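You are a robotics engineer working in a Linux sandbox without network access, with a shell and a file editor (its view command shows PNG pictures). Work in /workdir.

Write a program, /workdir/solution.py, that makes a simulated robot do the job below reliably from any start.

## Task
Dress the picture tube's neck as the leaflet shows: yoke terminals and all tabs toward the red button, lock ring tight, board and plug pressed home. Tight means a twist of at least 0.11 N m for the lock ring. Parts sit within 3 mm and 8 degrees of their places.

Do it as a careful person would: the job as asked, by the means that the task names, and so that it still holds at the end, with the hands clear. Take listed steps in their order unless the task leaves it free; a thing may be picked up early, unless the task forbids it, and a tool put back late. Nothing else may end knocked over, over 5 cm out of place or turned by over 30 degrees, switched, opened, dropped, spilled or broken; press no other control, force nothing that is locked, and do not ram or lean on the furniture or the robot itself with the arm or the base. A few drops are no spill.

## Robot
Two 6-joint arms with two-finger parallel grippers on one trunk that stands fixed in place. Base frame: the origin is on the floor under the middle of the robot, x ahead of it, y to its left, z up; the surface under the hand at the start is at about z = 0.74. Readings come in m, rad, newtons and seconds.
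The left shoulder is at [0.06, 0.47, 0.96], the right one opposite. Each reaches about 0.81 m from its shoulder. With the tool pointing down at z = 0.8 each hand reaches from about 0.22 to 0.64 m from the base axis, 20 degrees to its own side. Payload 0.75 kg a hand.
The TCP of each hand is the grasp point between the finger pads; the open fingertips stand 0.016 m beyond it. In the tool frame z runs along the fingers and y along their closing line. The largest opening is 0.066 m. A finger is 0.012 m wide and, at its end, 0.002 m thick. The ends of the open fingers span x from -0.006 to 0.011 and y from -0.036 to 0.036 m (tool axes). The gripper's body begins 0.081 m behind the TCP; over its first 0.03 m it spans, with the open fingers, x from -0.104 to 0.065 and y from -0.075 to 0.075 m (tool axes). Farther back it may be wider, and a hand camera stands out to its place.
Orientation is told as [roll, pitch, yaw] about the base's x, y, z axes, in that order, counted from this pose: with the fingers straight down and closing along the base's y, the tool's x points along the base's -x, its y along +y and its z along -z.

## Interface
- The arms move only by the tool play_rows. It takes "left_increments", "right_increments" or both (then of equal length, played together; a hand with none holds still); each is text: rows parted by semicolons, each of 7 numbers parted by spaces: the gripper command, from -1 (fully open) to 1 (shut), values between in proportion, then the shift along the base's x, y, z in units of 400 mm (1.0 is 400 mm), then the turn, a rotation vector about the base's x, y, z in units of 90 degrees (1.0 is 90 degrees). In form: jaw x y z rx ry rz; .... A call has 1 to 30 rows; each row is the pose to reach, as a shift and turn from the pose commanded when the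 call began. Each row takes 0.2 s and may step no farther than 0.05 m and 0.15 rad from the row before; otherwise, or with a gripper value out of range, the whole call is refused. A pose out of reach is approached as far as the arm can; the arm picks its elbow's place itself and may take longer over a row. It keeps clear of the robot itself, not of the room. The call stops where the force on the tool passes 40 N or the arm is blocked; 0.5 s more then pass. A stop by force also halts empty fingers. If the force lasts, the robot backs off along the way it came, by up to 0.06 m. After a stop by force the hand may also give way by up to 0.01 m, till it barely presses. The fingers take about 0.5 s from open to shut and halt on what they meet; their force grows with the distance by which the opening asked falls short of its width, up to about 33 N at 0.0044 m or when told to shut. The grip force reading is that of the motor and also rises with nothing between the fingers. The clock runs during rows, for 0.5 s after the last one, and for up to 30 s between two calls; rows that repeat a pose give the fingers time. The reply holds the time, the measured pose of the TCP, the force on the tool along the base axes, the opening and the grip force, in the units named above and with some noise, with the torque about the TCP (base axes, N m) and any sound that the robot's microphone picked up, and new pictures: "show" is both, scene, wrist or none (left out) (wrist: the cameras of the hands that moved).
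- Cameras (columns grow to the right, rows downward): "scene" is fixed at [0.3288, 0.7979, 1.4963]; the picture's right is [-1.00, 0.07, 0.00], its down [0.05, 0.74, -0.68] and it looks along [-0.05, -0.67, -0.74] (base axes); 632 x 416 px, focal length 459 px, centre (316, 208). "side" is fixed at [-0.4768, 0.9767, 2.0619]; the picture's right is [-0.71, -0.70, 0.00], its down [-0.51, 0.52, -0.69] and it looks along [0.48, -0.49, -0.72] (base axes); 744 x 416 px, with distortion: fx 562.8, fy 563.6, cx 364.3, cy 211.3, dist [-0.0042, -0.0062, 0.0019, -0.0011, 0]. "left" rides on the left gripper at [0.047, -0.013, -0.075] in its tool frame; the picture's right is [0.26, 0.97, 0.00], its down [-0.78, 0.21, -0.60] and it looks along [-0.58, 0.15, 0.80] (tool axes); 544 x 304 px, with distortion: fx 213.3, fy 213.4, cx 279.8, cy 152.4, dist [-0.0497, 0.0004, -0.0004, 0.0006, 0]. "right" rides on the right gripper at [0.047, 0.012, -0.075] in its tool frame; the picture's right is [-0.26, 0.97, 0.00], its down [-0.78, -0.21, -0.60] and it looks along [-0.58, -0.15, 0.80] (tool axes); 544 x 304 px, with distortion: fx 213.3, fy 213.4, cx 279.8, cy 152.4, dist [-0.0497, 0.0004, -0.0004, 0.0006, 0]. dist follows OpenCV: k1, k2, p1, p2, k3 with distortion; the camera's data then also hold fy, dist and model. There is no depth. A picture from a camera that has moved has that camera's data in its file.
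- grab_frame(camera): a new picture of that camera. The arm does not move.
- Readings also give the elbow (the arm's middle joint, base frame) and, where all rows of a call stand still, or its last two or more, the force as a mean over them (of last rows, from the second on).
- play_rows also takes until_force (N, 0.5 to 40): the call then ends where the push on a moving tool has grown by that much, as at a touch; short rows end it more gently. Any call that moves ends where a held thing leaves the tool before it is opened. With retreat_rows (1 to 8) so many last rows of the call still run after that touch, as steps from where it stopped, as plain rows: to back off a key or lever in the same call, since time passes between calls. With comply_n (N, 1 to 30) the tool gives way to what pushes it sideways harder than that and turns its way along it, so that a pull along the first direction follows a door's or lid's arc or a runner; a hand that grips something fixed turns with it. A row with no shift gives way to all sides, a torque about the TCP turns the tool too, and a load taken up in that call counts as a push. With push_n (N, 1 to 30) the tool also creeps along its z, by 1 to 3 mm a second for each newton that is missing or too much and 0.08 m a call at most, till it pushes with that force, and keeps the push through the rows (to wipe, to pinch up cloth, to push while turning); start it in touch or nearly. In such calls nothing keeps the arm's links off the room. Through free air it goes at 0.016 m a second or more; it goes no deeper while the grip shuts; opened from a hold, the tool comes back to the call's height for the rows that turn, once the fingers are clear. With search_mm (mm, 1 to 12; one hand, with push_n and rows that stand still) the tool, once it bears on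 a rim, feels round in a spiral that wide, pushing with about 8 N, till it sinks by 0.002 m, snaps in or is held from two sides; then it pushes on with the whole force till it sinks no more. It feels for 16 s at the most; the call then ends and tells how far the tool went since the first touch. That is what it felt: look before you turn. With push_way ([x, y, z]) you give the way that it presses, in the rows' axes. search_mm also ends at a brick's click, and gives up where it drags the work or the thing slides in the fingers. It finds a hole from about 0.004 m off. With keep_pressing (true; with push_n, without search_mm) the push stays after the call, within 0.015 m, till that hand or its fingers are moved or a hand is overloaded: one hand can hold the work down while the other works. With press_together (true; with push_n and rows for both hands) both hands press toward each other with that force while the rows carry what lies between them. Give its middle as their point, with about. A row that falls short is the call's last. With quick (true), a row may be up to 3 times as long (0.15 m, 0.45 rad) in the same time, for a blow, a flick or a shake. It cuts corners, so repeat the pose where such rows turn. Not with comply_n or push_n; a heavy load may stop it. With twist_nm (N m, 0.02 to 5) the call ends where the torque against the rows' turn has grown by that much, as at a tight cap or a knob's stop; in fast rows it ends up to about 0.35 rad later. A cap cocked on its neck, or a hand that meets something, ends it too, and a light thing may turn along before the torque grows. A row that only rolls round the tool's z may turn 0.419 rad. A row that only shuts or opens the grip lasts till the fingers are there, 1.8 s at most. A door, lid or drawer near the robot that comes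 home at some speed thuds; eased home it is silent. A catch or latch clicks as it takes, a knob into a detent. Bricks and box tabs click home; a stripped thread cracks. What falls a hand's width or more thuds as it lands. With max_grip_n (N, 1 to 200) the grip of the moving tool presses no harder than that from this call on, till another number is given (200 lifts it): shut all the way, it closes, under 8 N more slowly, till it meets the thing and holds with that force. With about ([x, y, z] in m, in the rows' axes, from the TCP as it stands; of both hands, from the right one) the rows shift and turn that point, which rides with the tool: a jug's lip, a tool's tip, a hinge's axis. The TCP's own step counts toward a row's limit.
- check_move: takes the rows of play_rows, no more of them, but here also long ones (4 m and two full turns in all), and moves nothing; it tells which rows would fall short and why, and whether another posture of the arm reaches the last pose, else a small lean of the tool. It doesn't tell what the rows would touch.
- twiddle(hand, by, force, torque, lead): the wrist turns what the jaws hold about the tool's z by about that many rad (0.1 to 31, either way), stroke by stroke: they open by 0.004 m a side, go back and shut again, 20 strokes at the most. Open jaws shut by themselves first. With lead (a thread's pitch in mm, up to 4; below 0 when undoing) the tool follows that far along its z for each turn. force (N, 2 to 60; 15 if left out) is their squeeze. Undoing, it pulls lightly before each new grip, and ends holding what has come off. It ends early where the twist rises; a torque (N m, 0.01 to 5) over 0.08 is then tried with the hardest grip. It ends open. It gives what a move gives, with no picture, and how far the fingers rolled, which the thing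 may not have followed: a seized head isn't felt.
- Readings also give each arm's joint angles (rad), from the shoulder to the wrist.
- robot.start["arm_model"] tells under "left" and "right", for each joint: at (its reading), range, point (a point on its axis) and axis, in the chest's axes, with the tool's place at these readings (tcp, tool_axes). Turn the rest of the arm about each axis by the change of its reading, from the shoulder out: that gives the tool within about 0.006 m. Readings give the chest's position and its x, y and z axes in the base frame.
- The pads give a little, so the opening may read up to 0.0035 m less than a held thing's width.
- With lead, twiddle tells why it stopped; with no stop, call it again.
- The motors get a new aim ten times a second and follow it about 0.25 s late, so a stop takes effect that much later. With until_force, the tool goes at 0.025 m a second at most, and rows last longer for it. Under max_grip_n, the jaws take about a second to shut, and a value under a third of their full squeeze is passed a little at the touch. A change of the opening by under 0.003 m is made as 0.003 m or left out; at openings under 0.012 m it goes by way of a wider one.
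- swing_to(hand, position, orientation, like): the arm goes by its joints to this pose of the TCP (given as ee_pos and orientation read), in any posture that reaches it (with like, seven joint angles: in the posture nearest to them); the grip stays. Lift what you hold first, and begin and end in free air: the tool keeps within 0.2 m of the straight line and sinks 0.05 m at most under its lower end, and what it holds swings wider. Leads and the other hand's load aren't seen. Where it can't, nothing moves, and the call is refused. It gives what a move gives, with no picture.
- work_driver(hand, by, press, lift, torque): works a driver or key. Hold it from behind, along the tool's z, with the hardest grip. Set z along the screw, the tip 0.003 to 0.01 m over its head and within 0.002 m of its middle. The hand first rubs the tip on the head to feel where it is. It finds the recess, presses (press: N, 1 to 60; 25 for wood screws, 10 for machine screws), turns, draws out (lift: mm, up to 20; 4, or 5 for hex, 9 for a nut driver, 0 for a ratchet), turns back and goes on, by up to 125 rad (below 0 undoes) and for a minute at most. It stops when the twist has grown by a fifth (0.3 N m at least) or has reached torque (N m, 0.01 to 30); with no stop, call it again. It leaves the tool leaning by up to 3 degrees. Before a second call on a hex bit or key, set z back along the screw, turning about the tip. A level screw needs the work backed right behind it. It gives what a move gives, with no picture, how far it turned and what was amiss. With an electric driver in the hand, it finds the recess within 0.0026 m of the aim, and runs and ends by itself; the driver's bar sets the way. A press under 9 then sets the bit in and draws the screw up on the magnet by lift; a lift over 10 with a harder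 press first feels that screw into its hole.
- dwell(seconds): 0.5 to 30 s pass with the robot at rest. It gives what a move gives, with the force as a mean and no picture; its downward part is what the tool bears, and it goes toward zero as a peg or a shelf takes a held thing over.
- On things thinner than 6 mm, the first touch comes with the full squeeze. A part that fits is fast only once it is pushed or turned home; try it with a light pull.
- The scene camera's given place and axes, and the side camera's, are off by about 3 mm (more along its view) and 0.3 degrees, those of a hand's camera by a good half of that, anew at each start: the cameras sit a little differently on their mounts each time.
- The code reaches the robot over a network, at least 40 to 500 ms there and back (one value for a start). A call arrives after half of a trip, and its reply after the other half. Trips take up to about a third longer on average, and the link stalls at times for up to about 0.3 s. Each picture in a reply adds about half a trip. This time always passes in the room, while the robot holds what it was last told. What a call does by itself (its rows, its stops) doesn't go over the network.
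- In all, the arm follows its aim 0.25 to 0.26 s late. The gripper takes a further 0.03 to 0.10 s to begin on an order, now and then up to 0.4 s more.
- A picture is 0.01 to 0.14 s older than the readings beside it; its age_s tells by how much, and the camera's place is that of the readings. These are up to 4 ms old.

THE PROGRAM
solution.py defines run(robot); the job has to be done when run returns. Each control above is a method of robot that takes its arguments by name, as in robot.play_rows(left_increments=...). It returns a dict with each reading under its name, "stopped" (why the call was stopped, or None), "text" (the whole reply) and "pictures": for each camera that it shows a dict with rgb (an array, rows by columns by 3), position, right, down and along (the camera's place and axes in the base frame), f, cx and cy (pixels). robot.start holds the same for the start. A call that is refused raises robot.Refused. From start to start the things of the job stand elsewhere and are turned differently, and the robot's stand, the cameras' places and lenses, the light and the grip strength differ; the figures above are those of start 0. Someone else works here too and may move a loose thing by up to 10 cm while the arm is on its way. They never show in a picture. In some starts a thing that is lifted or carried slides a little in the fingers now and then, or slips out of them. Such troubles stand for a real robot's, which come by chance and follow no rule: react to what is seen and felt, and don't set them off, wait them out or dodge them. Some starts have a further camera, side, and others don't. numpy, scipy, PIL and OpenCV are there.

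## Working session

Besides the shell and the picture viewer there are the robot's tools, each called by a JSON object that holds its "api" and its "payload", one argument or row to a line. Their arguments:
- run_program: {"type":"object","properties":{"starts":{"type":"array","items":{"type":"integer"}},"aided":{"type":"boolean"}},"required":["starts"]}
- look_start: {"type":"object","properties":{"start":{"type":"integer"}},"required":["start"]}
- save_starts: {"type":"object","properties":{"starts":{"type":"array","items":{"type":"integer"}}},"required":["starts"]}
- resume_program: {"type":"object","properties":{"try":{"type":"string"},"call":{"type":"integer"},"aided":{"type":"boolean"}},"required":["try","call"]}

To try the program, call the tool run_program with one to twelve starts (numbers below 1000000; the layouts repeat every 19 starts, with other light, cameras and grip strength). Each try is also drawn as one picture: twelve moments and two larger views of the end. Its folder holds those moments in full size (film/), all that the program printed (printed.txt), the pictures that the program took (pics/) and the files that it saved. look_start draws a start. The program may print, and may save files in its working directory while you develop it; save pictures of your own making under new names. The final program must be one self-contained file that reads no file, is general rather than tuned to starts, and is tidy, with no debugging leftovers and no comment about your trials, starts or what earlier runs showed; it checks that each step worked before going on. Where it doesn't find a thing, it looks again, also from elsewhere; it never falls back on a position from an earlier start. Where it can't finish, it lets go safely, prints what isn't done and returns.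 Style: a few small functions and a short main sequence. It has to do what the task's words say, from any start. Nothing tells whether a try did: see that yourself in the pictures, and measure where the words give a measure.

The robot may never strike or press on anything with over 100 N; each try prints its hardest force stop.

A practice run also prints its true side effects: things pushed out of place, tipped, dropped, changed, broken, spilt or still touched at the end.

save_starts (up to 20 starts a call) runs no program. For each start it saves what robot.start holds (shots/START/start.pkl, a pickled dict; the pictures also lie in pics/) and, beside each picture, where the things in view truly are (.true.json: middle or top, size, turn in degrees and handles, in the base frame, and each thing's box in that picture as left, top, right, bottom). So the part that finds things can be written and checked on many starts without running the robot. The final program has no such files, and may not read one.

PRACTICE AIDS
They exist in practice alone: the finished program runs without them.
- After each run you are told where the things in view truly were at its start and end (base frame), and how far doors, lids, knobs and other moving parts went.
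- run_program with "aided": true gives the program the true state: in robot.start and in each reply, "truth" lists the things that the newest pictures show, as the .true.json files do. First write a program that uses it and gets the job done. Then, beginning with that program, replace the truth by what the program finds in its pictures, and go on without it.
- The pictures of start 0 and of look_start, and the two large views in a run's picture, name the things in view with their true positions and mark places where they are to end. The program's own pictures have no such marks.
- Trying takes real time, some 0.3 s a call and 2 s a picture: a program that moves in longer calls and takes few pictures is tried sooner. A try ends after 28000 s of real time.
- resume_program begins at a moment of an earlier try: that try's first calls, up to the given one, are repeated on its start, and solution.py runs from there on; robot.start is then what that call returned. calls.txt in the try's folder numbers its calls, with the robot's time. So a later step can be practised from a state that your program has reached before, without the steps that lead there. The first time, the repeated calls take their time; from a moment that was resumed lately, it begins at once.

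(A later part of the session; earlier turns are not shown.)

```bash
cd /workdir; cat src/40_map.py src/50_bench.py
```

```text
# ---------------------------------------------------------------- where things are

MAT = 0.748
LEVELS = MAT + np.array([0, 8, -8]) * MM  # the job board, the rests on it, the table beside it
FLAT = np.array([60 * MM, 60 * MM, 0.2 * MM, 0.2 * DEG, 0.2 * DEG, 1.0])
LOOSE = np.array([60 * MM, 60 * MM, 8 * MM, 15 * DEG, 15 * DEG, 1.0])


def lying(name):
    """How a thing lies on a spot at the origin."""
    return frame((-8 * MM, 0, 6 * MM), turn(Y, np.pi / 2)) if name == "plug" else frame()


@functools.cache
def attitudes(name):
    """Rotations that cover all the ways in which a thing could lie. Rings look the same upside down."""
    shape, step = SHAPES[name], 22.5 * DEG
    return np.array([turn(Z, toward) @ turn(Y, tip) @ turn(Z, spin)
                     for tip in np.arange(5 if shape.height < 13 * MM else 9) * step
                     for toward in np.linspace(0, 2 * np.pi, 1 + int(15.5 * np.sin(tip) + 0.01), endpoint=False)
                     for spin in np.arange(0, max(shape.period, step) - 1e-6, step)])


@dataclass(eq=False)
class Mark:
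    """A thing at rest, seen in one picture or more. spread: how far it may be from the expected pose."""
    name: str
    pose: np.ndarray
    expected: np.ndarray
    spread: np.ndarray
    sightings: list = field(default_factory=list)
    votes: np.ndarray = 0.0  # how well the pictures so far agree with each way that it might be turned
    examined: bool = False  # whether close pictures have settled how it lies
    home: bool = False  # whether it has been screwed or pressed home

    @property
    def shape(self):
        return SHAPES[self.name]

    @property
    def middle(self):
        return spot(self.pose @ frame(self.shape.level * Z))

    def note(self, sighting):
        """Keep a sighting in place of any from the same spot, and only so many in all."""
        kept = [s for s in self.sightings if s.arm is not sighting.arm or abs(s.q - sighting.q).max() > 0.04]
        self.sightings = kept[:8] + kept[8:][-8:] + [sighting]

    def reset(self, pose):
        """Start afresh at another pose."""
        self.pose, self.expected, self.sightings = pose, pose, []

    def seen_in(self, view):
        return any(sighting.q is view.q for sighting in self.sightings)

    def lay_flat(self):
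        """Take the thing to lie flat from now on, if it nearly does on one of the known levels."""
        foot = self.pose @ inverse(lying(self.name))
        level = LEVELS[abs(LEVELS - foot[2, 3]).argmin()]
        if abs(level - foot[2, 3]) < 3.5 * MM and slant(foot) < 6 * DEG:
            self.expected, self.spread = upright([*foot[:2, 3], level], heading(foot)) @ lying(self.name), FLAT


def level_offset(mark, pose):
    """Like offset, but in level axes whichever way the thing lies."""
    level = frame(spot(mark.expected))
    return offset(level, pose @ inverse(mark.expected) @ level)


def sighting_misfits(arm, pairs):
    """Misfits of (mark, sighting) pairs, and their slopes along the arm's errors and the marks' nudges."""
    marks, seen, base, slope, q = map(np.array, zip(*[(mark.pose, s.pose, s.base, s.slope, s.q) for mark, s in pairs]))

    def misfit(steps):
        cameras = arm.camera_at(q, arm.errors + steps[:, None, 6:])
        return base + (slope @ offset(cameras @ seen, marks @ nudge(steps[:, None]))[..., None])[..., 0]

    return linearise(misfit, 6 + len(arm.errors))


def adjust(arms, marks, rounds=2):
    """Find the poses of the marks and the arms' reading errors that explain all sightings best."""
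    count = len(ERROR_SPREAD)
    slots = {mark: 2 * count + 6 * i + np.arange(6) for i, mark in enumerate(marks)}
    for _ in range(rounds):
        matrix, pull = np.zeros((2 * count + 6 * len(marks),) * 2), np.zeros(2 * count + 6 * len(marks))

        def add(columns, errors, slopes, weight=1.0):
            matrix[np.ix_(columns, columns)] += weight * slopes.T @ slopes
            pull[columns] += weight * slopes.T @ errors

        for mark in marks:
            add(slots[mark], *linearise(lambda step: level_offset(mark, mark.pose @ nudge(step)) / mark.spread, 6))
        for i, arm in enumerate(arms):
            own = i * count + np.arange(count)
            add(own, arm.errors / ERROR_SPREAD, np.diag(1 / ERROR_SPREAD))
            pairs = [(mark, s) for mark in marks for s in mark.sightings if s.arm is arm]
            for (mark, _), errors, slopes in zip(pairs, *sighting_misfits(arm, pairs)) if pairs else ():
                add(np.append(slots[mark], own), errors, slopes, 1 / np.sqrt(1 + errors @ errors / 8))
        step = -np.linalg.solve(matrix, pull)
        for i, arm in enumerate(arms):
            arm.errors = arm.errors + step[i * count:(i + 1) * count]
        for mark in marks:
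            mark.pose = mark.pose @ nudge(step[slots[mark]] * [1, 1, 1, 1, 1, mark.shape.period != ROUND])



# ---------------------------------------------------------------- the bench

ORDER = ["cushion", "yoke", "red ring", "red ring", "spacer", "blue ring", "blue ring", "spacer",
         "yellow ring", "yellow ring", "lock ring", "board", "plug"]
MAGNETS = ["red ring", "blue ring", "yellow ring"]
ON_RESTS = {"cushion", "spacer", *MAGNETS}
TILE = 0.1
TILES = np.array(list(itertools.product(np.arange(0.23, 0.6, TILE), np.arange(-0.55, 0.7, TILE), [MAT])))


class Bench:
    """What stands where, as far as the cameras have shown it."""

    def __init__(self, robot):
        self.robot = robot
        self.arms = [Arm(robot, name) for name in ("left", "right")]
        self.marks, self.loose, self.stack = [], [], []
        self.fixtures = [(PLATFORM, frame())]
        self.rough, self.setbacks, self.last_seen = True, 0, TILES.mean(0)

    @property
    def tube(self):
        return next((mark for mark in self.stack + self.loose if mark.name == "tube"), None)

    @property
    def top(self):
        return max(mark.pose[2, 3] + mark.shape.height for mark in self.stack)

    @property
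    def tall(self):
        """The loose parts that a hand could knock over."""
        return [mark for mark in self.loose if mark.name == "yoke"]

    def on_neck(self, pose):
        return length(spot(pose - self.tube.pose)[:2]) < 20 * MM

    def missing(self):
        found = [mark.name for mark in self.loose + self.stack] + [arm.held for arm in self.arms]
        return [name for name in dict.fromkeys(["tube"] + ORDER) if found.count(name) < (["tube"] + ORDER).count(name)]

    def standing(self, without=None):
        """Shapes and poses of all that stands on the table."""
        things = [(mark.shape, mark.pose) for mark in self.loose + self.stack if mark is not without]
        return things + self.fixtures + ([(SURROUNDINGS, frame(spot(self.tube.pose)))] if self.tube else [])

    def room_at(self, place, without=None):
        """How far a place on the table is from the nearest thing."""
        return min(shape.distance(pose, place[None] + 5 * MM * Z)[0] for shape, pose in self.standing(without))

    def scenery(self, view, without=None):
        """The same in a camera's frame, with what its hand holds."""
        camera, arm = inverse(view.pose), view.arm
        held = [(SHAPES[arm.held], inverse(arm.eye) @ arm.grip)] if arm and arm.held else []
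        return [(shape, camera @ pose) for shape, pose in self.standing(without)] + held

    def add(self, group, name, pose, spread, sightings=()):
        mark = Mark(name, pose, pose, spread, [s for s in sightings if s.arm])
        self.marks.append(mark)
        group.append(mark)
        return mark

    def update(self, *views):
        self.marks = [mark for mark in self.marks if mark.sightings or mark in self.loose + self.stack]
        adjust(self.arms, self.marks, 4 if self.rough else 2)
        for view in (view for view in views if view.arm):
            view.pose = view.arm.camera_at(view.q)
        for mark in self.loose:
            if mark.spread is LOOSE and len(mark.sightings) > 2 and not self.rough:
                mark.lay_flat()

    def slide(self, view, name, pose, reach, step=20 * DEG):
        """Scores by colours for a thing near a pose, for each way of turning it, and its poses."""
        shape, camera = SHAPES[name], inverse(view.pose)
        plane = frame(spot(pose @ frame(shape.level * Z)))
        period = 2 * np.pi if name == "plug" else shape.period
        yaws = wrap(np.arange(0, period - 1e-6, step), period) if period else np.zeros(1)
        scores, poses = match(view, shape, camera @ plane @ upright(0 * Z, yaws) @ inverse(plane) @ pose, camera @ plane, reach)
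        return scores, view.pose @ poses

    def best_slide(self, *arguments):
        return max(zip(*self.slide(*arguments)), key=lambda found: found[0])

    def measure(self, view, name, pose, others, flat):
        """Fit a thing that stands near a pose to a picture."""
        spread = [4 * MM, 4 * MM, 2 * MM, 2 * DEG, 2 * DEG, 10 * DEG] if flat else \
            [4 * MM, 4 * MM, 8 * MM, 8 * DEG, 8 * DEG, 10 * DEG]
        level = inverse(pose) @ frame(spot(pose @ frame(SHAPES[name].level * Z)))
        sighting = fit(view, SHAPES[name], inverse(view.pose) @ pose, spread, level, others)
        return sighting if sighting and sighting.share > 0.5 else None

    def recheck(self, view, mark):
        """Measure a loose thing anew, turn it the way that the pictures favour, or strike it off if it is gone."""
        others = self.scenery(view, mark)
        seen = share_seen(view, mark.shape, mark.pose, others)
        if seen < 0.55:
            return
        scores, poses = self.slide(view, mark.name, mark.pose, 45 * MM if self.rough else 9 * MM)
        mark.votes = 0.8 * mark.votes + scores * (seen / length(spot(view.pose) - mark.middle)) ** 3
        best = 0 if mark.examined else mark.votes.argmax()
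        flat = mark.spread is FLAT and not self.rough
        if scores[best] > 0.2 and (sighting := self.measure(view, mark.name, poses[best], others, flat)):
            if gap(mark.pose, poses[best])[1] > 30 * DEG:
                self.rough or print("   turned", mark.name, round(scores[best], 2), gap(mark.pose, poses[best])[1] / DEG)  # dev
                mark.reset(poses[best])
                mark.votes = np.roll(mark.votes, -best)
            mark.note(sighting)
        elif seen > 0.9 and scores.max() < 0.15 and not self.rough:
            self.loose.remove(mark)
            print("   lost", mark.name, scores.max())  # dev

    def observe(self, view):
        """Take in a hand's picture: measure the things in it anew, and look for those that are missing.
        Of the parts on the neck only the yoke and the uppermost are measured."""
        for mark in list(self.loose):
            self.recheck(view, mark)
        for mark in self.stack:
            wanted = mark.name in ("tube", "yoke") or mark is self.stack[-1]
            if wanted and length(spot(view.pose) - mark.middle) < 0.4:
                if sighting := self.measure(view, mark.name, mark.pose, self.scenery(view, mark), True):
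                    mark.note(sighting)
        self.update(view)
        for mark in self.loose:
            if not self.rough and mark.seen_in(view) and length(mark.sightings[-1].misfit(view, mark.pose)) > 12:
                print("   shifted", mark.name, length(mark.sightings[-1].misfit(view, mark.pose)))  # dev
                mark.sightings, mark.spread, mark.examined = mark.sightings[-1:], LOOSE, False
                self.update(view)
        wanted = [name for name in self.missing() if not self.rough or name in ["tube", *MAGNETS]]
        self.discover([view], wanted + [mark.name for mark in self.tall if not mark.seen_in(view) and not self.rough])
        return view

    def stack_shift(self, view):
        """How far beside its mapped place the tube with its parts stands, going by this picture alone."""
        slopes, errors = [np.diag(1 / np.array([1.2, 1.2, 0.8])) / MM], [np.zeros(3)]
        for mark in self.stack:
            for s in (s for s in mark.sightings if s.q is view.q):
                errors.append(s.misfit(view, mark.pose))
                slopes.append(s.slope[:, :3] @ mark.pose[:3, :3].T)
                VERBOSE and print("      ", mark.name, round(s.share, 2), errors[-1] @ errors[-1])  # dev
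        return -np.linalg.lstsq(np.vstack(slopes), np.concatenate(errors), rcond=None)[0]

    def candidates(self, view, name):
        """Poses anywhere in a picture where the colours suggest a thing."""
        for tile in TILES:
            near = not view.arm or length(tile - spot(view.pose)) < 0.43
            if near and (not self.tube or length(tile - self.tube.middle) < 0.55):
                pose = frame(tile + 8 * MM * Z * (name in ON_RESTS)) @ lying(name)
                score, pose = self.best_slide(view, name, pose, TILE / 2, np.pi)
                for _ in range(2 * (score > 0.25)):
                    score, pose = self.best_slide(view, name, pose, SHAPES[name].size / 4 + 3 * MM)
                if score > 0.4 and share_seen(view, SHAPES[name], pose, self.scenery(view)) > 0.8:
                    yield pose

    def discover(self, views, names):
        """Search whole pictures for things. The tall yoke is believed first, then what the pictures agree on best."""
        finds = []
        for view, name in itertools.product(views, names if self.tube else {"tube"} & {*names}):
            for pose in self.candidates(view, name):
                if not any(name == find[1] and length(spot(pose - find[2])) < 10 * MM for find in finds):
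                    scores = [self.best_slide(other, name, pose, 12 * MM)[0] for other in views
                              if share_seen(other, SHAPES[name], pose, self.scenery(other)) > 0.7]
                    finds += [(sum(scores) / (len(scores) + 0.2), name, pose, view)]
        wanted = set(names)
        for score, name, pose, view in sorted(finds, key=lambda find: (find[1] != "yoke", -find[0])):
            taken = any(length((mark.middle - spot(pose))[:2]) < max(mark.shape.radius, SHAPES[name].radius) / 2
                        for mark in self.loose + self.stack)
            stale = [mark for mark in self.tall if mark.name == name]
            if score > 0.33 and name in wanted and not taken and all(gap(mark.pose, pose)[0] < 0.13 for mark in stale):
                if sighting := self.measure(view, name, pose, self.scenery(view, *stale), False):
                    self.loose = [mark for mark in self.loose if mark not in stale]
                    self.add(self.loose, name, pose, FLAT if self.rough else LOOSE, [sighting])
                    wanted -= {name} - {*self.missing()}
                    self.rough or print("   found", name, round(score, 2), spot(pose) * 1e3, heading(pose) / DEG)  # dev
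                    self.update(*views)

    def fit_together(self, views, mark, pose):
        """Fit a thing to several pictures: how much they bear it out, its pose, and the sightings."""
        for _ in range(3):
            pairs = [(view, sighting) for view in views
                     if (sighting := self.measure(view, mark.name, pose, self.scenery(view, mark), False))]
            errors, slopes = linearise(lambda steps: np.hstack(
                [steps / LOOSE] + [sighting.misfit(view, pose @ nudge(steps)) for view, sighting in pairs]), 6)
            pose = pose @ nudge(-np.linalg.lstsq(slopes, errors, rcond=None)[0])
        support = sum(s.count * s.share ** 0.5 / np.hypot(1, length(s.misfit(view, pose)) / 20) for view, s in pairs)
        return support, pose, [sighting for _, sighting in pairs]

    def identify(self, views, mark):
        """Settle how a thing lies by trying every way on close pictures."""
        shape, middle, eyes = mark.shape, mark.middle, np.array([spot(view.pose) for view in views])
        for axes, reach in ((attitudes(mark.name)[::5], 35 * MM), (attitudes(mark.name), 7 * MM)):
            scores, rays = 0, []
            for view in views:
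                camera = inverse(view.pose)
                score, poses = match(view, shape, camera @ frame(middle, axes) @ frame(-shape.level * Z),
                                     camera @ frame(middle), reach)
                scores = scores + score / len(views)
                rays.append(unit(spot(poses @ frame(shape.level * Z))) @ camera[:3, :3])
            across = np.eye(3) - np.einsum("vgi,vgj->gvij", rays, rays)
            middles = middle + np.linalg.solve(across.sum(1) + 0.01 * np.eye(3),
                                               np.einsum("gvij,vj->gi", across, eyes - middle)[..., None])[..., 0]
            middle = middles[scores.argmax()]
        starts = []
        for i in np.argsort(-scores)[:60]:
            pose = frame(middles[i], axes[i]) @ frame(-shape.level * Z)
            starts += [pose] * all(gap(pose, other)[1] > 30 * DEG for other in starts)
        trials = [self.fit_together(views, mark, pose) for pose in starts[:10]]
        VERBOSE and print("   identify", [(round(t[0]), round(t[1][2, 2], 1)) for t in trials])  # dev
        _, mark.pose, mark.sightings = max(trials, key=lambda trial: trial[0])
        if mark.name == "board":
            flips = mark.pose @ upright(0 * Z, np.array([0, np.pi]))
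            pose = max(flips, key=lambda pose: sum(pads_seen(view, pose) for view in views))
            print("   pads", [round(sum(pads_seen(view, pose) for view in views), 2) for pose in flips])  # dev
            _, mark.pose, mark.sightings = self.fit_together(views, mark, pose)
        mark.expected, mark.spread, mark.examined = mark.pose, LOOSE, True
        self.update()

    def review(self, views):
        """Measure everything again, now that the arms' errors are roughly known. Forget what only one picture shows."""
        self.update(*views)
        self.rough = False
        for mark in self.marks:
            mark.sightings = []
        for mark in self.loose:
            for view in views:
                others = self.scenery(view, mark)
                if share_seen(view, mark.shape, mark.pose, others) > 0.55:
                    mark.sightings += filter(None, [self.measure(view, mark.name, mark.pose, others, mark.spread is FLAT)])
        self.loose = [mark for mark in self.loose if mark.sightings]
        self.update()
```

```bash
cd /workdir; cat src/55_ways.py
```

```text
# ---------------------------------------------------------------- ways through the room

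PARK = np.array([-0.1, -0.39, 1.8, 0, 1.73, 0])
# Where the left hand goes to see the table from a safe height: x, y, yaw and lean. The right hand mirrors it.
STATIONS = [(0.32, 0.42, 0, -20), (0.40, 0.40, -70, -15), (0.30, 0.30, 40, -15), (0.36, 0.24, -30, -25),
            (0.42, 0.28, -120, -5), (0.33, 0.14, -60, 0), (0.29, 0.15, 10, -10), (0.28, 0.05, -10, 0)]
SWEEP = np.array([0.6, 0.6, 0.5, 0.2, 0.2, 0.12])  # about how far the hand moves for a radian of each joint
DETOURS = np.array([[swivel, -rise, -bend, 0, 0, 0] for swivel in (0, -0.15, 0.15)
                    for rise, bend in ((0.15, 0), (0.3, 0), (0.5, 0), (0.3, -0.2), (0.5, -0.4), (0.1, 0.2))])


def clearance(bench, arm, q, opening=None, without=None):
    """The least room that the arm has at any of these joint readings; with an opening, its fingers and load as well."""
    tool, (elbow, wrist, _) = arm.tool_at(q), arm.links(q)
    groups = [(apply(tool, HAND.points), 2 * MM), (np.linspace(elbow, wrist, 8), 42 * MM)]
    if opening is not None:
        groups.append((apply(tool, fingers(opening).points), 0))
        if arm.held and arm.held != without:
            groups.append((apply(tool @ arm.grip, SHAPES[arm.held].points), 0))
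    points = np.concatenate([group.reshape(-1, 3) for group, _ in groups])
    margins = np.concatenate([np.full(group.size // 3, margin) for group, margin in groups])
    floor = points[:, 2] - LEVELS.min()
    if bench.tube:
        floor = np.minimum(floor, JOB_BOARD.distance(frame(spot(bench.tube.pose)), points))
    least = (floor - margins + 3 * MM * (margins == 0)).min()
    for shape, pose in bench.standing(without):
        near = length(points - spot(pose)) < shape.size + 0.08
        if near.any():
            least = min(least, (shape.distance(pose, points[near]) - margins[near]).min())
    return least


def legs(a, b):
    """The way from a to b in pairs of joint readings. A wrist passes its straight position while no other joint moves."""
    if a[4] * b[4] > 0:
        return [(a, b)]
    straight, bend = a + (b - a) * a[4] / (a[4] - b[4]), 0.22 * np.sign(b[4]) * np.eye(6)[4]
    return list(itertools.pairwise([a, straight - bend, straight + bend, b]))


def stretch(a, b):
    """Joint readings, close together, on the way from a to b."""
    return np.concatenate([np.linspace(a, b, 3 + int(abs(b - a) @ SWEEP / 0.02)) for a, b in legs(a, b)])


def route(bench, arm, goal):
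    """Joint readings by way of which the arm gets to its goal with room to spare, or None."""
    @functools.cache
    def room(q):
        return clearance(bench, arm, np.array(q), arm.width)

    def detours(q):
        lifted = arm.joints_for(shifted(arm.tool_at(q), np.outer([0.04, 0.08, 0.14, 0.2], Z)), q[3])
        options = [*lifted, *(q + DETOURS), np.r_[q[0], PARK[1:3], q[3:]], PARK]
        return [q] + [option for option in options if arm.room(option) > 0 and room(tuple(option)) > 25 * MM]

    @functools.cache
    def clear(a, b):
        path = stretch(np.array(a), np.array(b))
        near_end = min(room(a), room(b), 26 * MM) - 4 * MM
        return clearance(bench, arm, path[1:-1], arm.width) > near_end and \
            (len(path) < 10 or clearance(bench, arm, path[4:-4], arm.width) > 18 * MM)

    routes = [np.array([arm.q, a, b, goal]) for a, b in itertools.product(detours(arm.q), detours(goal))]
    for stops in sorted(routes, key=lambda stops: (abs(np.diff(stops, axis=0)) @ SWEEP).sum()):
        if all(clear(*map(tuple, stops[i:i + 2])) for i in (0, 2, 1)):
            return stops[1:]
    return None


def swing_along(arm, goal):
    """Swing to the goal, in shorter parts where the tool would stray far from the straight line."""
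    if abs(goal - arm.q).max() < 0.03:
        return
    path = spot(arm.forward(np.linspace(arm.q, goal, 20)))
    straight = np.linspace(path[0], path[-1], len(path))
    if length(path - straight).max() > 0.13 or path[:, 2].min() < straight[:, 2].min() - 0.025:
        swing_along(arm, (arm.q + goal) / 2)
        swing_along(arm, goal)
    elif not arm.swing(goal):
        raise Trouble(f"the {arm.name} arm was stopped: {arm.reply['stopped']}")


def travel(bench, arm, goal):
    """Take an arm to these joint readings, with the other one out of the way."""
    for other in bench.arms:
        if other is not arm and abs(other.q - PARK).max() > 0.1 and goal is not PARK:
            travel(bench, other, PARK)
    stops = route(bench, arm, goal)
    if stops is None:
        raise Trouble(f"the {arm.name} arm finds no free way")
    for stop in stops:
        for _, end in legs(arm.q, stop):
            swing_along(arm, end)


def park(bench):
    for arm in bench.arms:
        travel(bench, arm, PARK)


def awkwardness(arm, q):
    """A cost for joint readings: high near the limits and near a straight wrist, endless past them."""
    room, bend = arm.room(q), abs(q[..., 4])
    return np.where((room > 0.03) & (bend > 0.15), ramp(room, 0.2, 0) ** 2 + ramp(bend, 0.45, 0.15) ** 2, np.inf)


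def cheapest(costs, surcharge, tries=400):
    """Index and amount of the lowest cost, counting a surcharge that is dear to work out. The index may be None."""
    best, least = None, np.inf
    for flat in np.argsort(costs, axis=None)[:tries]:
        index = np.unravel_index(flat, costs.shape)
        if costs[index] >= least - 0.05:
            break
        if (total := costs[index] + surcharge(index)) < least:
            best, least = index, total
    return best, least


def unless(good):
    return 0.0 if good else np.inf


def tightness(bench, arm, q, opening, without, least, roomy):
    """A cost for joint readings that bring the hand close to things, endless where the fingers have less than least."""
    slack = clearance(bench, arm, q, opening, without) - least
    if slack < 0:
        return np.inf
    room = clearance(bench, arm, q, None, without)
    return 2 * ramp(slack, 1.5 * MM, 0) + 2 * ramp(room, roomy, 3 * MM) ** 2 + unless(room > 3 * MM)


def inspect(bench, point, distance, toward, slope, arms=None):
    """Look at a point, as nearly as can be from this distance, from the side given by a heading and at a slope."""
    arms = arms or bench.arms
    yaws, leans, farther = np.meshgrid(np.arange(0, 360, 15) * DEG, np.arange(-36, 50, 12) * DEG, [0, 0.03, 0.06, 0.1])
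    sight, axes = unit(np.array([-0.27, 0, 1])), hand_axes(yaws, leans)
    q = np.array([arm.joints_for(frame(point, axes) @ frame(-spot(arm.eye) - np.multiply.outer(distance + farther, sight)))
                  for arm in arms])
    wanted = -turn(Z, toward) @ turn(Y, np.pi / 2 - slope) @ Z
    costs = 3 * angle_between(axes @ sight, wanted) ** 2 + 6 * farther + [
        awkwardness(arm, its) + 0.5 * (abs(arm.q - PARK).max() < 0.1) for arm, its in zip(arms, q)]
    best, _ = cheapest(costs, lambda i: unless(clearance(bench, arms[i[0]], q[i], arms[i[0]].width) > 20 * MM))
    if best is None:
        return None
    travel(bench, arms[best[0]], q[best])
    return bench.observe(arms[best[0]].look())


# ---------------------------------------------------------------- looking for things

def glance(bench, arm):
    return bench.observe(arm.look())


def examine(bench, mark):
    """Look at a loose thing closely from three sides and settle how it lies. It is struck off if it is not there."""
    first = np.pi / 2 * np.sign(mark.middle[1])
    views = [inspect(bench, mark.middle, 0.11 + 0.7 * mark.shape.size, first + side, 60 * DEG) for side in (0, 2.1, -2.1)]
    views = [view for view in views if view]
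    if mark in bench.loose and views:
        bench.update(*views)
        bench.identify(views, mark)
        fitted = any(other.name == mark.name and length(other.middle - mark.middle) < 2 * MM for other in bench.stack)
        if fitted or len(mark.sightings) < len(views) / 2:
            bench.loose.remove(mark)
        print("   examined", mark.name, spot(mark.pose) * 1e3, "slant %.0f" % (slant(mark.pose) / DEG), [round(s.share, 2) for s in mark.sightings])  # dev


def search(bench, name, around):
    """Look over the table bit by bit, outward from a point, till no thing of this kind is missing."""
    tube = spot(bench.tube.pose)
    grid = [tube + (x, y, 0) for x in np.arange(-0.2, 0.21, 0.05) for y in np.arange(-0.45, 0.46, 0.05)]
    grid = [place for place in grid if bench.room_at(place) > -3 * MM]
    for side in (0, np.pi):
        places = sorted(grid, key=lambda place: length(place - around))
        while places and name in bench.missing():
            place = places.pop(0)
            if view := inspect(bench, place, 0.24, np.arctan2(*(place - tube)[1::-1]) + side, 70 * DEG):
                places = [place for place in places if length(place - spot(view.pose)) > 0.31 or
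                          share_seen(view, SHAPES[name], frame(place) @ lying(name), bench.scenery(view)) < 0.9]


def mind_tall(bench):
    """Before a hand goes low, see from a safe height that nothing tall has been moved."""
    for mark in bench.tall:
        inspect(bench, mark.middle, 0.22, np.pi, 70 * DEG)
        search(bench, mark.name, mark.middle)


def scan(bench, arm):
    """Pictures of an arm's half of the table from a safe height."""
    views = []
    for x, y, yaw, lean in STATIONS:
        swing_along(arm, arm.joints_for(frame((x, -arm.side * y, 0.99), hand_axes(-arm.side * yaw * DEG, lean * DEG))))
        views.append(glance(bench, arm))
    swing_along(arm, PARK)
    return views


def survey(bench):
    """Map the table, and learn the arms' reading errors on the way."""
    park(bench)
    bench.discover([View(bench.robot.grab_frame(camera="scene")["pictures"]["scene"])], ["tube"])
    views = [view for arm in bench.arms for view in scan(bench, arm)]
    bench.review(views)
    bench.discover(views, bench.missing() + ["holder"])
    bench.review(views)
    if not bench.tube:
        raise Lost("the picture tube is not to be seen")
    bench.stack.append(bench.loose.pop(bench.loose.index(bench.tube)))
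    for arm, (side, slope) in itertools.product(bench.arms, ((0.2, 30), (1.2, 55), (2, 35))):
        inspect(bench, spot(bench.tube.pose) + 0.13 * Z, 0.2, np.pi + arm.side * side, slope * DEG, [arm])
    for name in bench.missing():
        search(bench, name, spot(bench.tube.pose) + 0.2 * X)
    for mark in [mark for mark in bench.loose if mark.name == "plug"]:
        examine(bench, mark)
    for mark in list(bench.loose):
        if mark.name in ON_RESTS and mark.pose[2, 3] > MAT + 4 * MM:
            bench.fixtures.append((REST, upright([*mark.pose[:2, 3], LEVELS[1]], heading(bench.tube.pose))))
        elif mark.name == "holder":
            bench.fixtures.append((mark.shape, upright([*mark.pose[:2, 3], MAT], heading(mark.pose))))
            bench.loose.remove(mark)
```

```bash
cd /workdir; cat src/60_hold.py
```

```text
# ---------------------------------------------------------------- choosing how to hold things

@dataclass
class Grasp:
    """A tool pose in a part's frame, the part's width between the fingers, and how much it is disliked."""
    tool: np.ndarray
    width: float
    cost: float
    spare: float = 14 * MM

    @property
    def opening(self):
        return min(self.width + self.spare, OPEN)


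@dataclass
class Plan:
    """How to take a part: q holds the joint readings on the way in."""
    cost: float
    mark: Mark = None
    arm: Arm = None
    grasp: Grasp = None
    q: np.ndarray = None


LEANS = np.arange(-48, 49, 8) * DEG
YAWS = np.arange(0, 360, 15) * DEG
ALL_ROUND = np.arange(-180, 180, 7.5) * DEG
FINGER_ENDS = FINGERTIP + np.array([[-5, 0, 0], [5, 0, 0]]) * MM


def pinch(yaw, lean, lowest):
    """The tool pose that pinches round a part's axis, with the lowest corner of the fingertips at a height."""
    axes = hand_axes(yaw, lean)
    corner = FINGERTIP + 5 * MM * X * np.sign(lean)
    contact = FINGERTIP + 5 * MM * X * np.clip(lean / (40 * DEG), -1, 1)
    origin = -axes @ contact
    origin[2] = lowest - (axes @ corner)[2]
    return frame(origin, axes)


def reaching(level, yaw, lean, depth):
    """The tool pose whose fingertips reach so many millimetres past a level on a part's axis."""
    return frame(level * MM * Z, hand_axes(yaw, lean)) @ frame(depth * MM * Z - FINGERTIP)


@functools.cache
def grasps(name, lowest):
    """All the ways to hold a part; on a ring, the fingertips come down to lowest. Thin rings hold best on a flat."""
    def cost(lean):
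        return min((lean / (45 * DEG) - 0.2) ** 2, 2)

    sides = ((0, 20 * MM), (np.pi / 2, 12 * MM), (np.pi, 20 * MM), (-np.pi / 2, 12 * MM))
    if name == "plug":
        return [Grasp(reaching(level, yaw, lean, depth), width,
                      (4.5 - depth) ** 2 / 30 + (spare < 14) / 2 + (level > 8) / 2 + ramp(abs(lean), 50 * DEG, 120 * DEG),
                      spare * MM)
                for yaw, width in sides for lean in ALL_ROUND for depth in (-2, 2, 4.5)
                for level, spare in ((8, 14), (8, 7), (12, 6))]
    if name == "board":
        by_edges = [Grasp(reaching(14, yaw, lean, depth), 46 * MM, cost(lean) + (10 - depth) / 8)
                    for yaw, _ in sides for lean in ALL_ROUND for depth in (10, 5)]
        return by_edges + [Grasp(pinch(yaw, lean, 17 * MM), width, cost(lean) + 1.5) for yaw, width in sides for lean in LEANS]
    if name == "yoke":
        return [Grasp(reaching(74, yaw, lean, 8), 30 * MM, cost(lean)) for yaw in YAWS for lean in ALL_ROUND[abs(ALL_ROUND) < 2]]
    shape = SHAPES[name]
    corner, tips_only = 0.8 * (shape.height < 5 * MM), 5.0 * (name == "cushion" and lowest > -2 * MM)
    return [Grasp(pinch(yaw, lean, lowest), 2 * shape.solids[0].radius - MM,
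                  cost(lean) + corner * (i % 2) + tips_only * lean ** 2)
            for i, yaw in enumerate(YAWS) for lean in LEANS if shape.period == ROUND or abs(np.sin(yaw)) < 0.88]


def grasps_at(bench, name, pose):
    """The same for a part at a pose: the fingers may reach past a ring on a rest, but not one on the neck."""
    if name == "lock ring":
        lowest = 3 * MM
    elif name not in ON_RESTS:
        lowest = 0
    else:
        lowest = 0.8 * MM if bench.on_neck(pose) else -5 * MM if pose[2, 3] > MAT + 5 * MM else -0.5 * MM
    options = grasps(name, lowest)
    tools = pose @ np.array([grasp.tool for grasp in options])
    floor = bottom(SHAPES[name], pose) + 1.5 * MM if name == "plug" else LEVELS.min() - 3 * MM
    free = (apply(tools, FINGER_ENDS)[..., 2].min(1) > floor) & (bottom(HAND, tools) > LEVELS.min())
    return list(itertools.compress(options, free))


def firm(name, tool):
    """Whether a part held like this can be fitted: the plug pivots unless the fingers reach past its axis."""
    across = np.cross(tool[:3, 1], Z)
    return name != "plug" or (apply(tool, FINGER_ENDS) @ across * np.copysign(1, tool[:3, 2] @ across)).max() > 0.8 * MM


def through(arm, *stops):
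    """Costs and joint readings for going by way of these tool poses."""
    last = arm.joints_for(stops[-1])
    q = np.stack([arm.joints_for(stop, last[..., 3]) for stop in stops[:-1]] + [last], -2)
    steady = abs(np.diff(q, axis=-2)).max((-1, -2)) < 0.6
    return np.where(steady, awkwardness(arm, q).max(-1), np.inf), q


def ways(arm, tools, rise=None):
    """The same for coming to tool poses: straight down from rise above, or else along the fingers."""
    back = -45 * MM * tools[..., :3, 2] if rise is None else np.multiply.outer(rise, Z)
    return through(arm, shifted(tools, back), shifted(tools, back / 2), tools)


def raised(arm, tools, rise):
    """Tool poses with the fingertips raised. They lean back as well, so that the wrist gets no farther from the shoulder."""
    tips = spot(tools @ frame(FINGERTIP))
    return frame(tips + rise * Z, rot(2 * rise * unit(np.cross(Z, arm.shoulder - tips)))) @ frame(-tips) @ tools


def twins(name):
    """The turns about its own axis after which a part is as it was. The board's ends differ."""
    period = 2 * np.pi if name == "board" else SHAPES[name].period or 15 * DEG
    return upright(0 * Z, np.arange(0, 2 * np.pi - 1e-6, period))


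@dataclass
class Berths:
    """Poses where a part may be set down from rise above: a row of twins for each place, and a cost for the row."""
    name: str
    poses: np.ndarray
    costs: np.ndarray
    rise: np.ndarray = 40 * MM
    tries: int = 12

    def choose(self, bench, arm, grasp, without, known=None):
        """Cost, pose and joint readings of the best berth for a part held in a certain way."""
        def surcharge(index):
            key = (q[index][-1] / 0.01).round().tobytes()
            if key not in known:
                known[key] = tightness(bench, arm, q[index], grasp.width + 8 * MM, without, -1.5 * MM, 14 * MM)
            return known[key]

        if bench.on_neck(self.poses[0, 0]) and not firm(self.name, grasp.tool):
            return np.inf, None, None
        tries, known = (5 * self.tries, {}) if known is None else (self.tries, known)
        tools = self.poses @ grasp.tool
        lift = np.maximum(bottom(SHAPES[self.name], self.poses[:, :1]) - bottom(fingers(grasp.width), tools[:, :1]), 0) + 1.5 * MM
        costs, q = ways(arm, shifted(tools, np.multiply.outer(lift, Z)), np.maximum(self.rise - lift, 5 * MM))
        best, cost = cheapest(costs + self.costs[:, None], surcharge, tries)
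        return (cost, None, None) if best is None else (cost, self.poses[best], q[best])


@dataclass
class Tippings:
    """Places where a part that cannot be laid down rightly is let go just over the job board, as nearly right as can be."""
    name: str
    places: np.ndarray

    def choose(self, bench, arm, grasp, without, known=None):
        tools = frame(0 * Z, hand_axes(YAWS[::2], ALL_ROUND[abs(ALL_ROUND) < 1.6, None]))
        poses = tools @ inverse(grasp.tool)
        part = bottom(SHAPES[self.name], poses[:, 0])
        fall = np.maximum(part - np.minimum(bottom(HAND, tools[:, 0]) - 8 * MM, bottom(fingers(grasp.width), tools[:, 0])), 0)
        askew = slant(poses[:, 0] @ inverse(lying(self.name)))
        if self.name not in ("board", "yoke"):
            askew = abs(wrap(askew, np.pi))
        costs = (askew / (45 * DEG)) ** 2 + (fall / (20 * MM)) ** 2
        poses = shifted(poses, self.places[:, None, None] + np.multiply.outer(fall - part, Z)[:, None])
        berths = Berths(self.name, np.concatenate(poses), np.tile(costs, len(self.places)), tries=30)
        return berths.choose(bench, arm, grasp, without, known)


def best_grasp(bench, mark, pose, berths, onward, tries=600):
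    """The cheapest plan to take a part lying at a pose and bring it to a berth. onward remembers the second half."""
    def surcharge(index):
        arm, grasp = bench.arms[index[0]], options[index[1]]
        slack = clearance(bench, arm, q[index][-1], grasp.width, mark) - least
        if slack < 0:
            return np.inf
        if (key := (arm.name, id(grasp))) not in onward:
            onward[key] = berths.choose(bench, arm, grasp, mark, onward.setdefault(arm.name, {}))[0]
        if onward[key] == np.inf:
            return np.inf
        return onward[key] + ramp(slack, 2 * MM, 0) + tightness(bench, arm, q[index], grasp.opening, mark, least - MM / 2, 25 * MM)

    least = -0.15 * MM * bench.setbacks
    if not (options := grasps_at(bench, mark.name, pose)):
        return Plan(np.inf)
    tools = pose @ np.array([grasp.tool for grasp in options])
    costs, q = map(np.array, zip(*(ways(arm, tools) for arm in bench.arms)))
    whim = np.random.default_rng(bench.setbacks).random(costs.shape) * min(0.3 * bench.setbacks, 1)
    best, cost = cheapest(costs + whim + [grasp.cost for grasp in options], surcharge, tries)
    return Plan(cost, mark, bench.arms[best[0]], options[best[1]], q[best]) if best else Plan(cost)


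def free_spots(bench, name, mark=None):
    """Some places on the job board with room for a part, near the middle of both arms' reach."""
    grid = [spot(bench.tube.pose) + (x, y, 0) for x in np.arange(-0.16, 0.1, 0.02) for y in np.arange(-0.32, 0.33, 0.02)]
    places = []
    for place in sorted(grid, key=lambda place: length(place[:2] - (0.36, 0))):
        if len(places) < 4 and all(length(place - other) > 55 * MM for other in places):
            places += [place] * int(bench.room_at(place, mark) > SHAPES[name].radius + 14 * MM)
    return np.reshape(places, (-1, 3))


def free_places(bench, name, mark=None):
    """Berths where a part could lie out of the way: on an empty rest, or else on the job board."""
    parts = [other.middle for other in bench.loose if other is not mark]
    rests = [spot(pose) for shape, pose in bench.fixtures
             if shape is REST and name in ON_RESTS and all(length(spot(pose) - part) > 60 * MM for part in parts)]
    places = [*sorted(rests, key=lambda place: abs(place[1]))[:4], *free_spots(bench, name, mark)]
    yaws = heading(bench.tube.pose) + np.arange(0, 2 * np.pi - 1e-6 if SHAPES[name].period else 1e-6, 30 * DEG)
    poses = np.array([upright(place, yaw) @ lying(name) for place in places for yaw in yaws]).reshape(-1, 1, 4, 4)
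    return Berths(name, poses @ twins(name), 1.0 * (name in ON_RESTS) * (poses[:, 0, 2, 3] < MAT + 5 * MM))


def way_stations(bench, mark, seats):
    """The free places, each with the cost of taking the part up from there again and going on to its seat."""
    berths, onward = free_places(bench, mark.name, mark), {}
    tries = 100 if mark.shape.period else 600
    berths.costs += [best_grasp(bench, mark, pose, seats, onward, tries).cost for pose in berths.poses[:, 0]]
    return berths


# ---------------------------------------------------------------- taking hold of things

CUSHION_GRIP = 47 * MM  # squeezed further, it would no longer go over the neck
PUSH_FITS = ("board", "plug")
PADS = frame(FINGERTIP - 4 * MM * Z)
SLIP = np.array([1.5 * MM, 0.5 * MM, 1.5 * MM, 1.2 * DEG, 6 * DEG, 3 * DEG])
FLAT_SIDED = np.array([1, 1, 1, 0.5, 0.12, 0.3])  # such a part may slide in the fingers, but it hardly pivots
SLIPS = [np.array([x * MM, 0, z * MM, 0, tip * DEG, 0])
         for tips in ((0, -14, 14), (-28, 28, -45, 45)) for x, z in ((0, 0), (5, 0), (-5, 0), (0, 5), (0, -5)) for tip in tips]


def grip_seen(bench, view, spread, widths, slip=np.zeros(6)):
    """How well the held part is seen near where it would be after a slip, and its pose in the tool frame."""
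    arm = view.arm
    spread = spread * (FLAT_SIDED if arm.held in PUSH_FITS else 1)
    guess = inverse(arm.eye) @ PADS @ nudge(slip) @ inverse(PADS) @ arm.grip
    sighting = fit(view, HELD_SHAPES[arm.held], guess, spread, inverse(arm.grip) @ PADS, bench.scenery(view)[:-1], widths)
    return (sighting.share, arm.eye @ sighting.pose) if sighting else (0.0, arm.grip)


def find_grip(bench, view, fresh):
    """The same after any slip. Small slips are believed first, and a grip that was seen before stands if it can."""
    def merit(found):
        slide, pivot = gap(PADS, found[1] @ inverse(view.arm.grip) @ PADS)
        return found[0] - min(0.015 * slide / MM + 0.01 * pivot / DEG, 0.2) + 0.1 * (pivot < 1e-6)

    fits = [grip_seen(bench, view, SLIP, (5, 3, 2, 2))]
    if not fresh and view.arm.held not in PUSH_FITS:
        fits.append((grip_seen(bench, view, SLIP / 30, (2,))[0], view.arm.grip))
    for slip in SLIPS[1:]:
        if max(share for share, _ in fits) < 0.7 and not (slip[4] and view.arm.held in PUSH_FITS):
            fits.append(grip_seen(bench, view, SLIP, (5, 3, 2, 2), slip))
    share, grip = max(fits, key=merit)
    print("   grip", np.array([f[0] for f in fits[:6]]), len(fits), round(share, 2), offset(PADS, grip @ inverse(view.arm.grip) @ PADS) * [1e3, 1e3, 1e3, 57, 57, 57], view.arm.width)  # dev
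    return share, grip


def steadied(arm, grip):
    """A newly seen grip. The board and the plug show their distance so poorly that a change in it is not believed."""
    middle = frame(SHAPES[arm.held].level * Z)
    ray = unit(spot(arm.grip @ middle) - spot(arm.eye))
    change = spot((grip - arm.grip) @ middle) @ ray
    return shifted(grip, -change * ray * (arm.held in PUSH_FITS))


def cushion_held(arm, view):
    """The cushion is held too lightly to show in the opening. If it is not plain to see, feel for it."""
    guess = inverse(arm.eye) @ arm.grip
    scores, poses = match(view, SHAPES["cushion"], guess[None], guess @ frame(6 * MM * Z), 10 * MM)
    print("   cushion", scores, offset(guess, poses[0]) * 1e3)  # dev
    if scores[0] < 0.3:
        arm.open_to(0, 5)
        if arm.width > 3 * MM:
            arm.open_to(CUSHION_GRIP)
    return scores[0] > 0.15


def feel_grip(bench, arm, fresh=False):
    """Look how the part sits in the fingers, with nothing in front of it."""
    view = arm.look()
    share, grip = (1.0 * cushion_held(arm, view), arm.grip) if arm.held == "cushion" else find_grip(bench, view, fresh)
    if arm.width < 3 * MM:
        raise Trouble(f"the {arm.held} has slipped out of the fingers")
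    if share < (0.27 if arm.held in PUSH_FITS else 0.45):
        raise BadGrip(f"the {arm.held} is not seen in the fingers")
    arm.grip = steadied(arm, grip)
    return bench.observe(view)


def moved(a, b):
    distance, angle = gap(a, b)
    return distance > 8 * MM or angle > 15 * DEG


def withdraw(bench, arm):
    """Raise the hand into free air, and what it holds clear of the neck."""
    points = apply(arm.pose, fingers(arm.width).points)
    if arm.held:
        points = np.vstack([points, apply(arm.pose @ arm.grip, SHAPES[arm.held].points)])
    close = length((points - bench.tube.middle)[:, :2]) < 36 * MM
    if close.any():
        rise = max(bench.top - points[close, 2].min(), 0) + 10 * MM
        goals = [shifted(arm.pose, rise * Z), shifted(arm.pose, (rise - 7 * MM) * Z), raised(arm, arm.pose, rise)]
    else:
        goals = [shifted(arm.pose, (up * Z - back * arm.pose[:3, 2]) * MM) for back, up in ((30, 15), (0, 30), (30, 0), (8, 8))]
    for goal in goals:
        with contextlib.suppress(Trouble):
            return arm.go(goal, 6 * MM)


def take(bench, plan):
    """Pick a part up, after two close looks at it."""
    arm, mark, grasp, planned = plan.arm, plan.mark, plan.grasp, plan.mark.pose
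    print(mark.name, arm.name, "cost %.2f lean %.0f" % (plan.cost, 180 - slant(grasp.tool) / DEG), grasp.tool[2, 0] < 0, plan.q[-1], "cpu %.0f" % time.process_time(), arm.reply["clock"])  # dev
    bench.last_seen = mark.middle
    arm.open_to(grasp.opening)
    travel(bench, arm, plan.q[0])
    mark.spread = LOOSE
    for back in (20 * MM, 0):
        view = glance(bench, arm)
        if mark not in bench.loose or not mark.seen_in(view) or moved(planned, mark.pose):
            raise Trouble(f"the {mark.name} is not where it was")
        if clearance(bench, arm, plan.q, grasp.opening, mark) < -4 * MM:
            raise Trouble(f"something has come in the way of the {mark.name}")
        print("   mark", offset(planned, mark.pose) * [1e3, 1e3, 1e3, 57, 57, 57], mark.spread is FLAT, round(mark.sightings[-1].share, 2))  # dev
        arm.settle(mark.pose @ grasp.tool @ frame(-back * Z))
    arm.grip = inverse(arm.pose) @ mark.pose
    arm.open_to(CUSHION_GRIP if mark.name == "cushion" else 0)
    print("   width", arm.width, grasp.width, arm.reply[arm.name + "_gripper_force"], offset(mark.pose @ grasp.tool, arm.pose) * [1e3, 1e3, 1e3, 57, 57, 57])  # dev
    if mark.name != "cushion" and abs(arm.width - grasp.width) > 4 * MM:
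        arm.open_to(grasp.opening)
        raise Trouble(f"the fingers did not close on the {mark.name}")
    bench.loose.remove(mark)
    arm.held, arm.grip = mark.name, shifted(arm.grip, -(arm.grip @ frame(mark.shape.level * Z))[1, 3] * Y)
    withdraw(bench, arm)
    feel_grip(bench, arm, True)


def carry_to(bench, arm, berths):
    """Bring the held part over the berth that suits its grip best, and tell which that is."""
    _, pose, q = berths.choose(bench, arm, Grasp(inverse(arm.grip), arm.width, 0), arm.held)
    if pose is None:
        raise BadGrip(f"the {arm.held} cannot be set down as it is held")
    travel(bench, arm, q[0])
    return pose


def overhang(arm):
    """How far the fingertips stand out below the held part."""
    return -bottom(fingers(arm.width), inverse(arm.grip))


def let_go(arm):
    arm.open_to(min(arm.width + 10 * MM, OPEN))
    arm.held = None


def put_down(bench, arm, berths):
    """Lay the held part down on the job board or on a rest."""
    name, pose = arm.held, carry_to(bench, arm, berths)
    glance(bench, arm)
    goal = pose @ inverse(arm.grip)
    goal[2, 3] += max(0.7 * MM, MAT + MM - bottom(fingers(arm.width), goal))
    with contextlib.suppress(Trouble):  # a part that sits askew in the fingers touches down early
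        arm.settle(shifted(goal, 5 * MM * Z), MM)
        arm.go(goal, 2 * MM)
    let_go(arm)
    mark = bench.add(bench.loose, name, pose, LOOSE)
    withdraw(bench, arm)
    examine(bench, mark)


def lay_aside(bench, arm):
    """Lay the held part down at a free place, flat if that can be done."""
    mind_tall(bench)
    try:
        put_down(bench, arm, free_places(bench, arm.held))
    except BadGrip:
        put_down(bench, arm, Tippings(arm.held, free_spots(bench, arm.held)))
```

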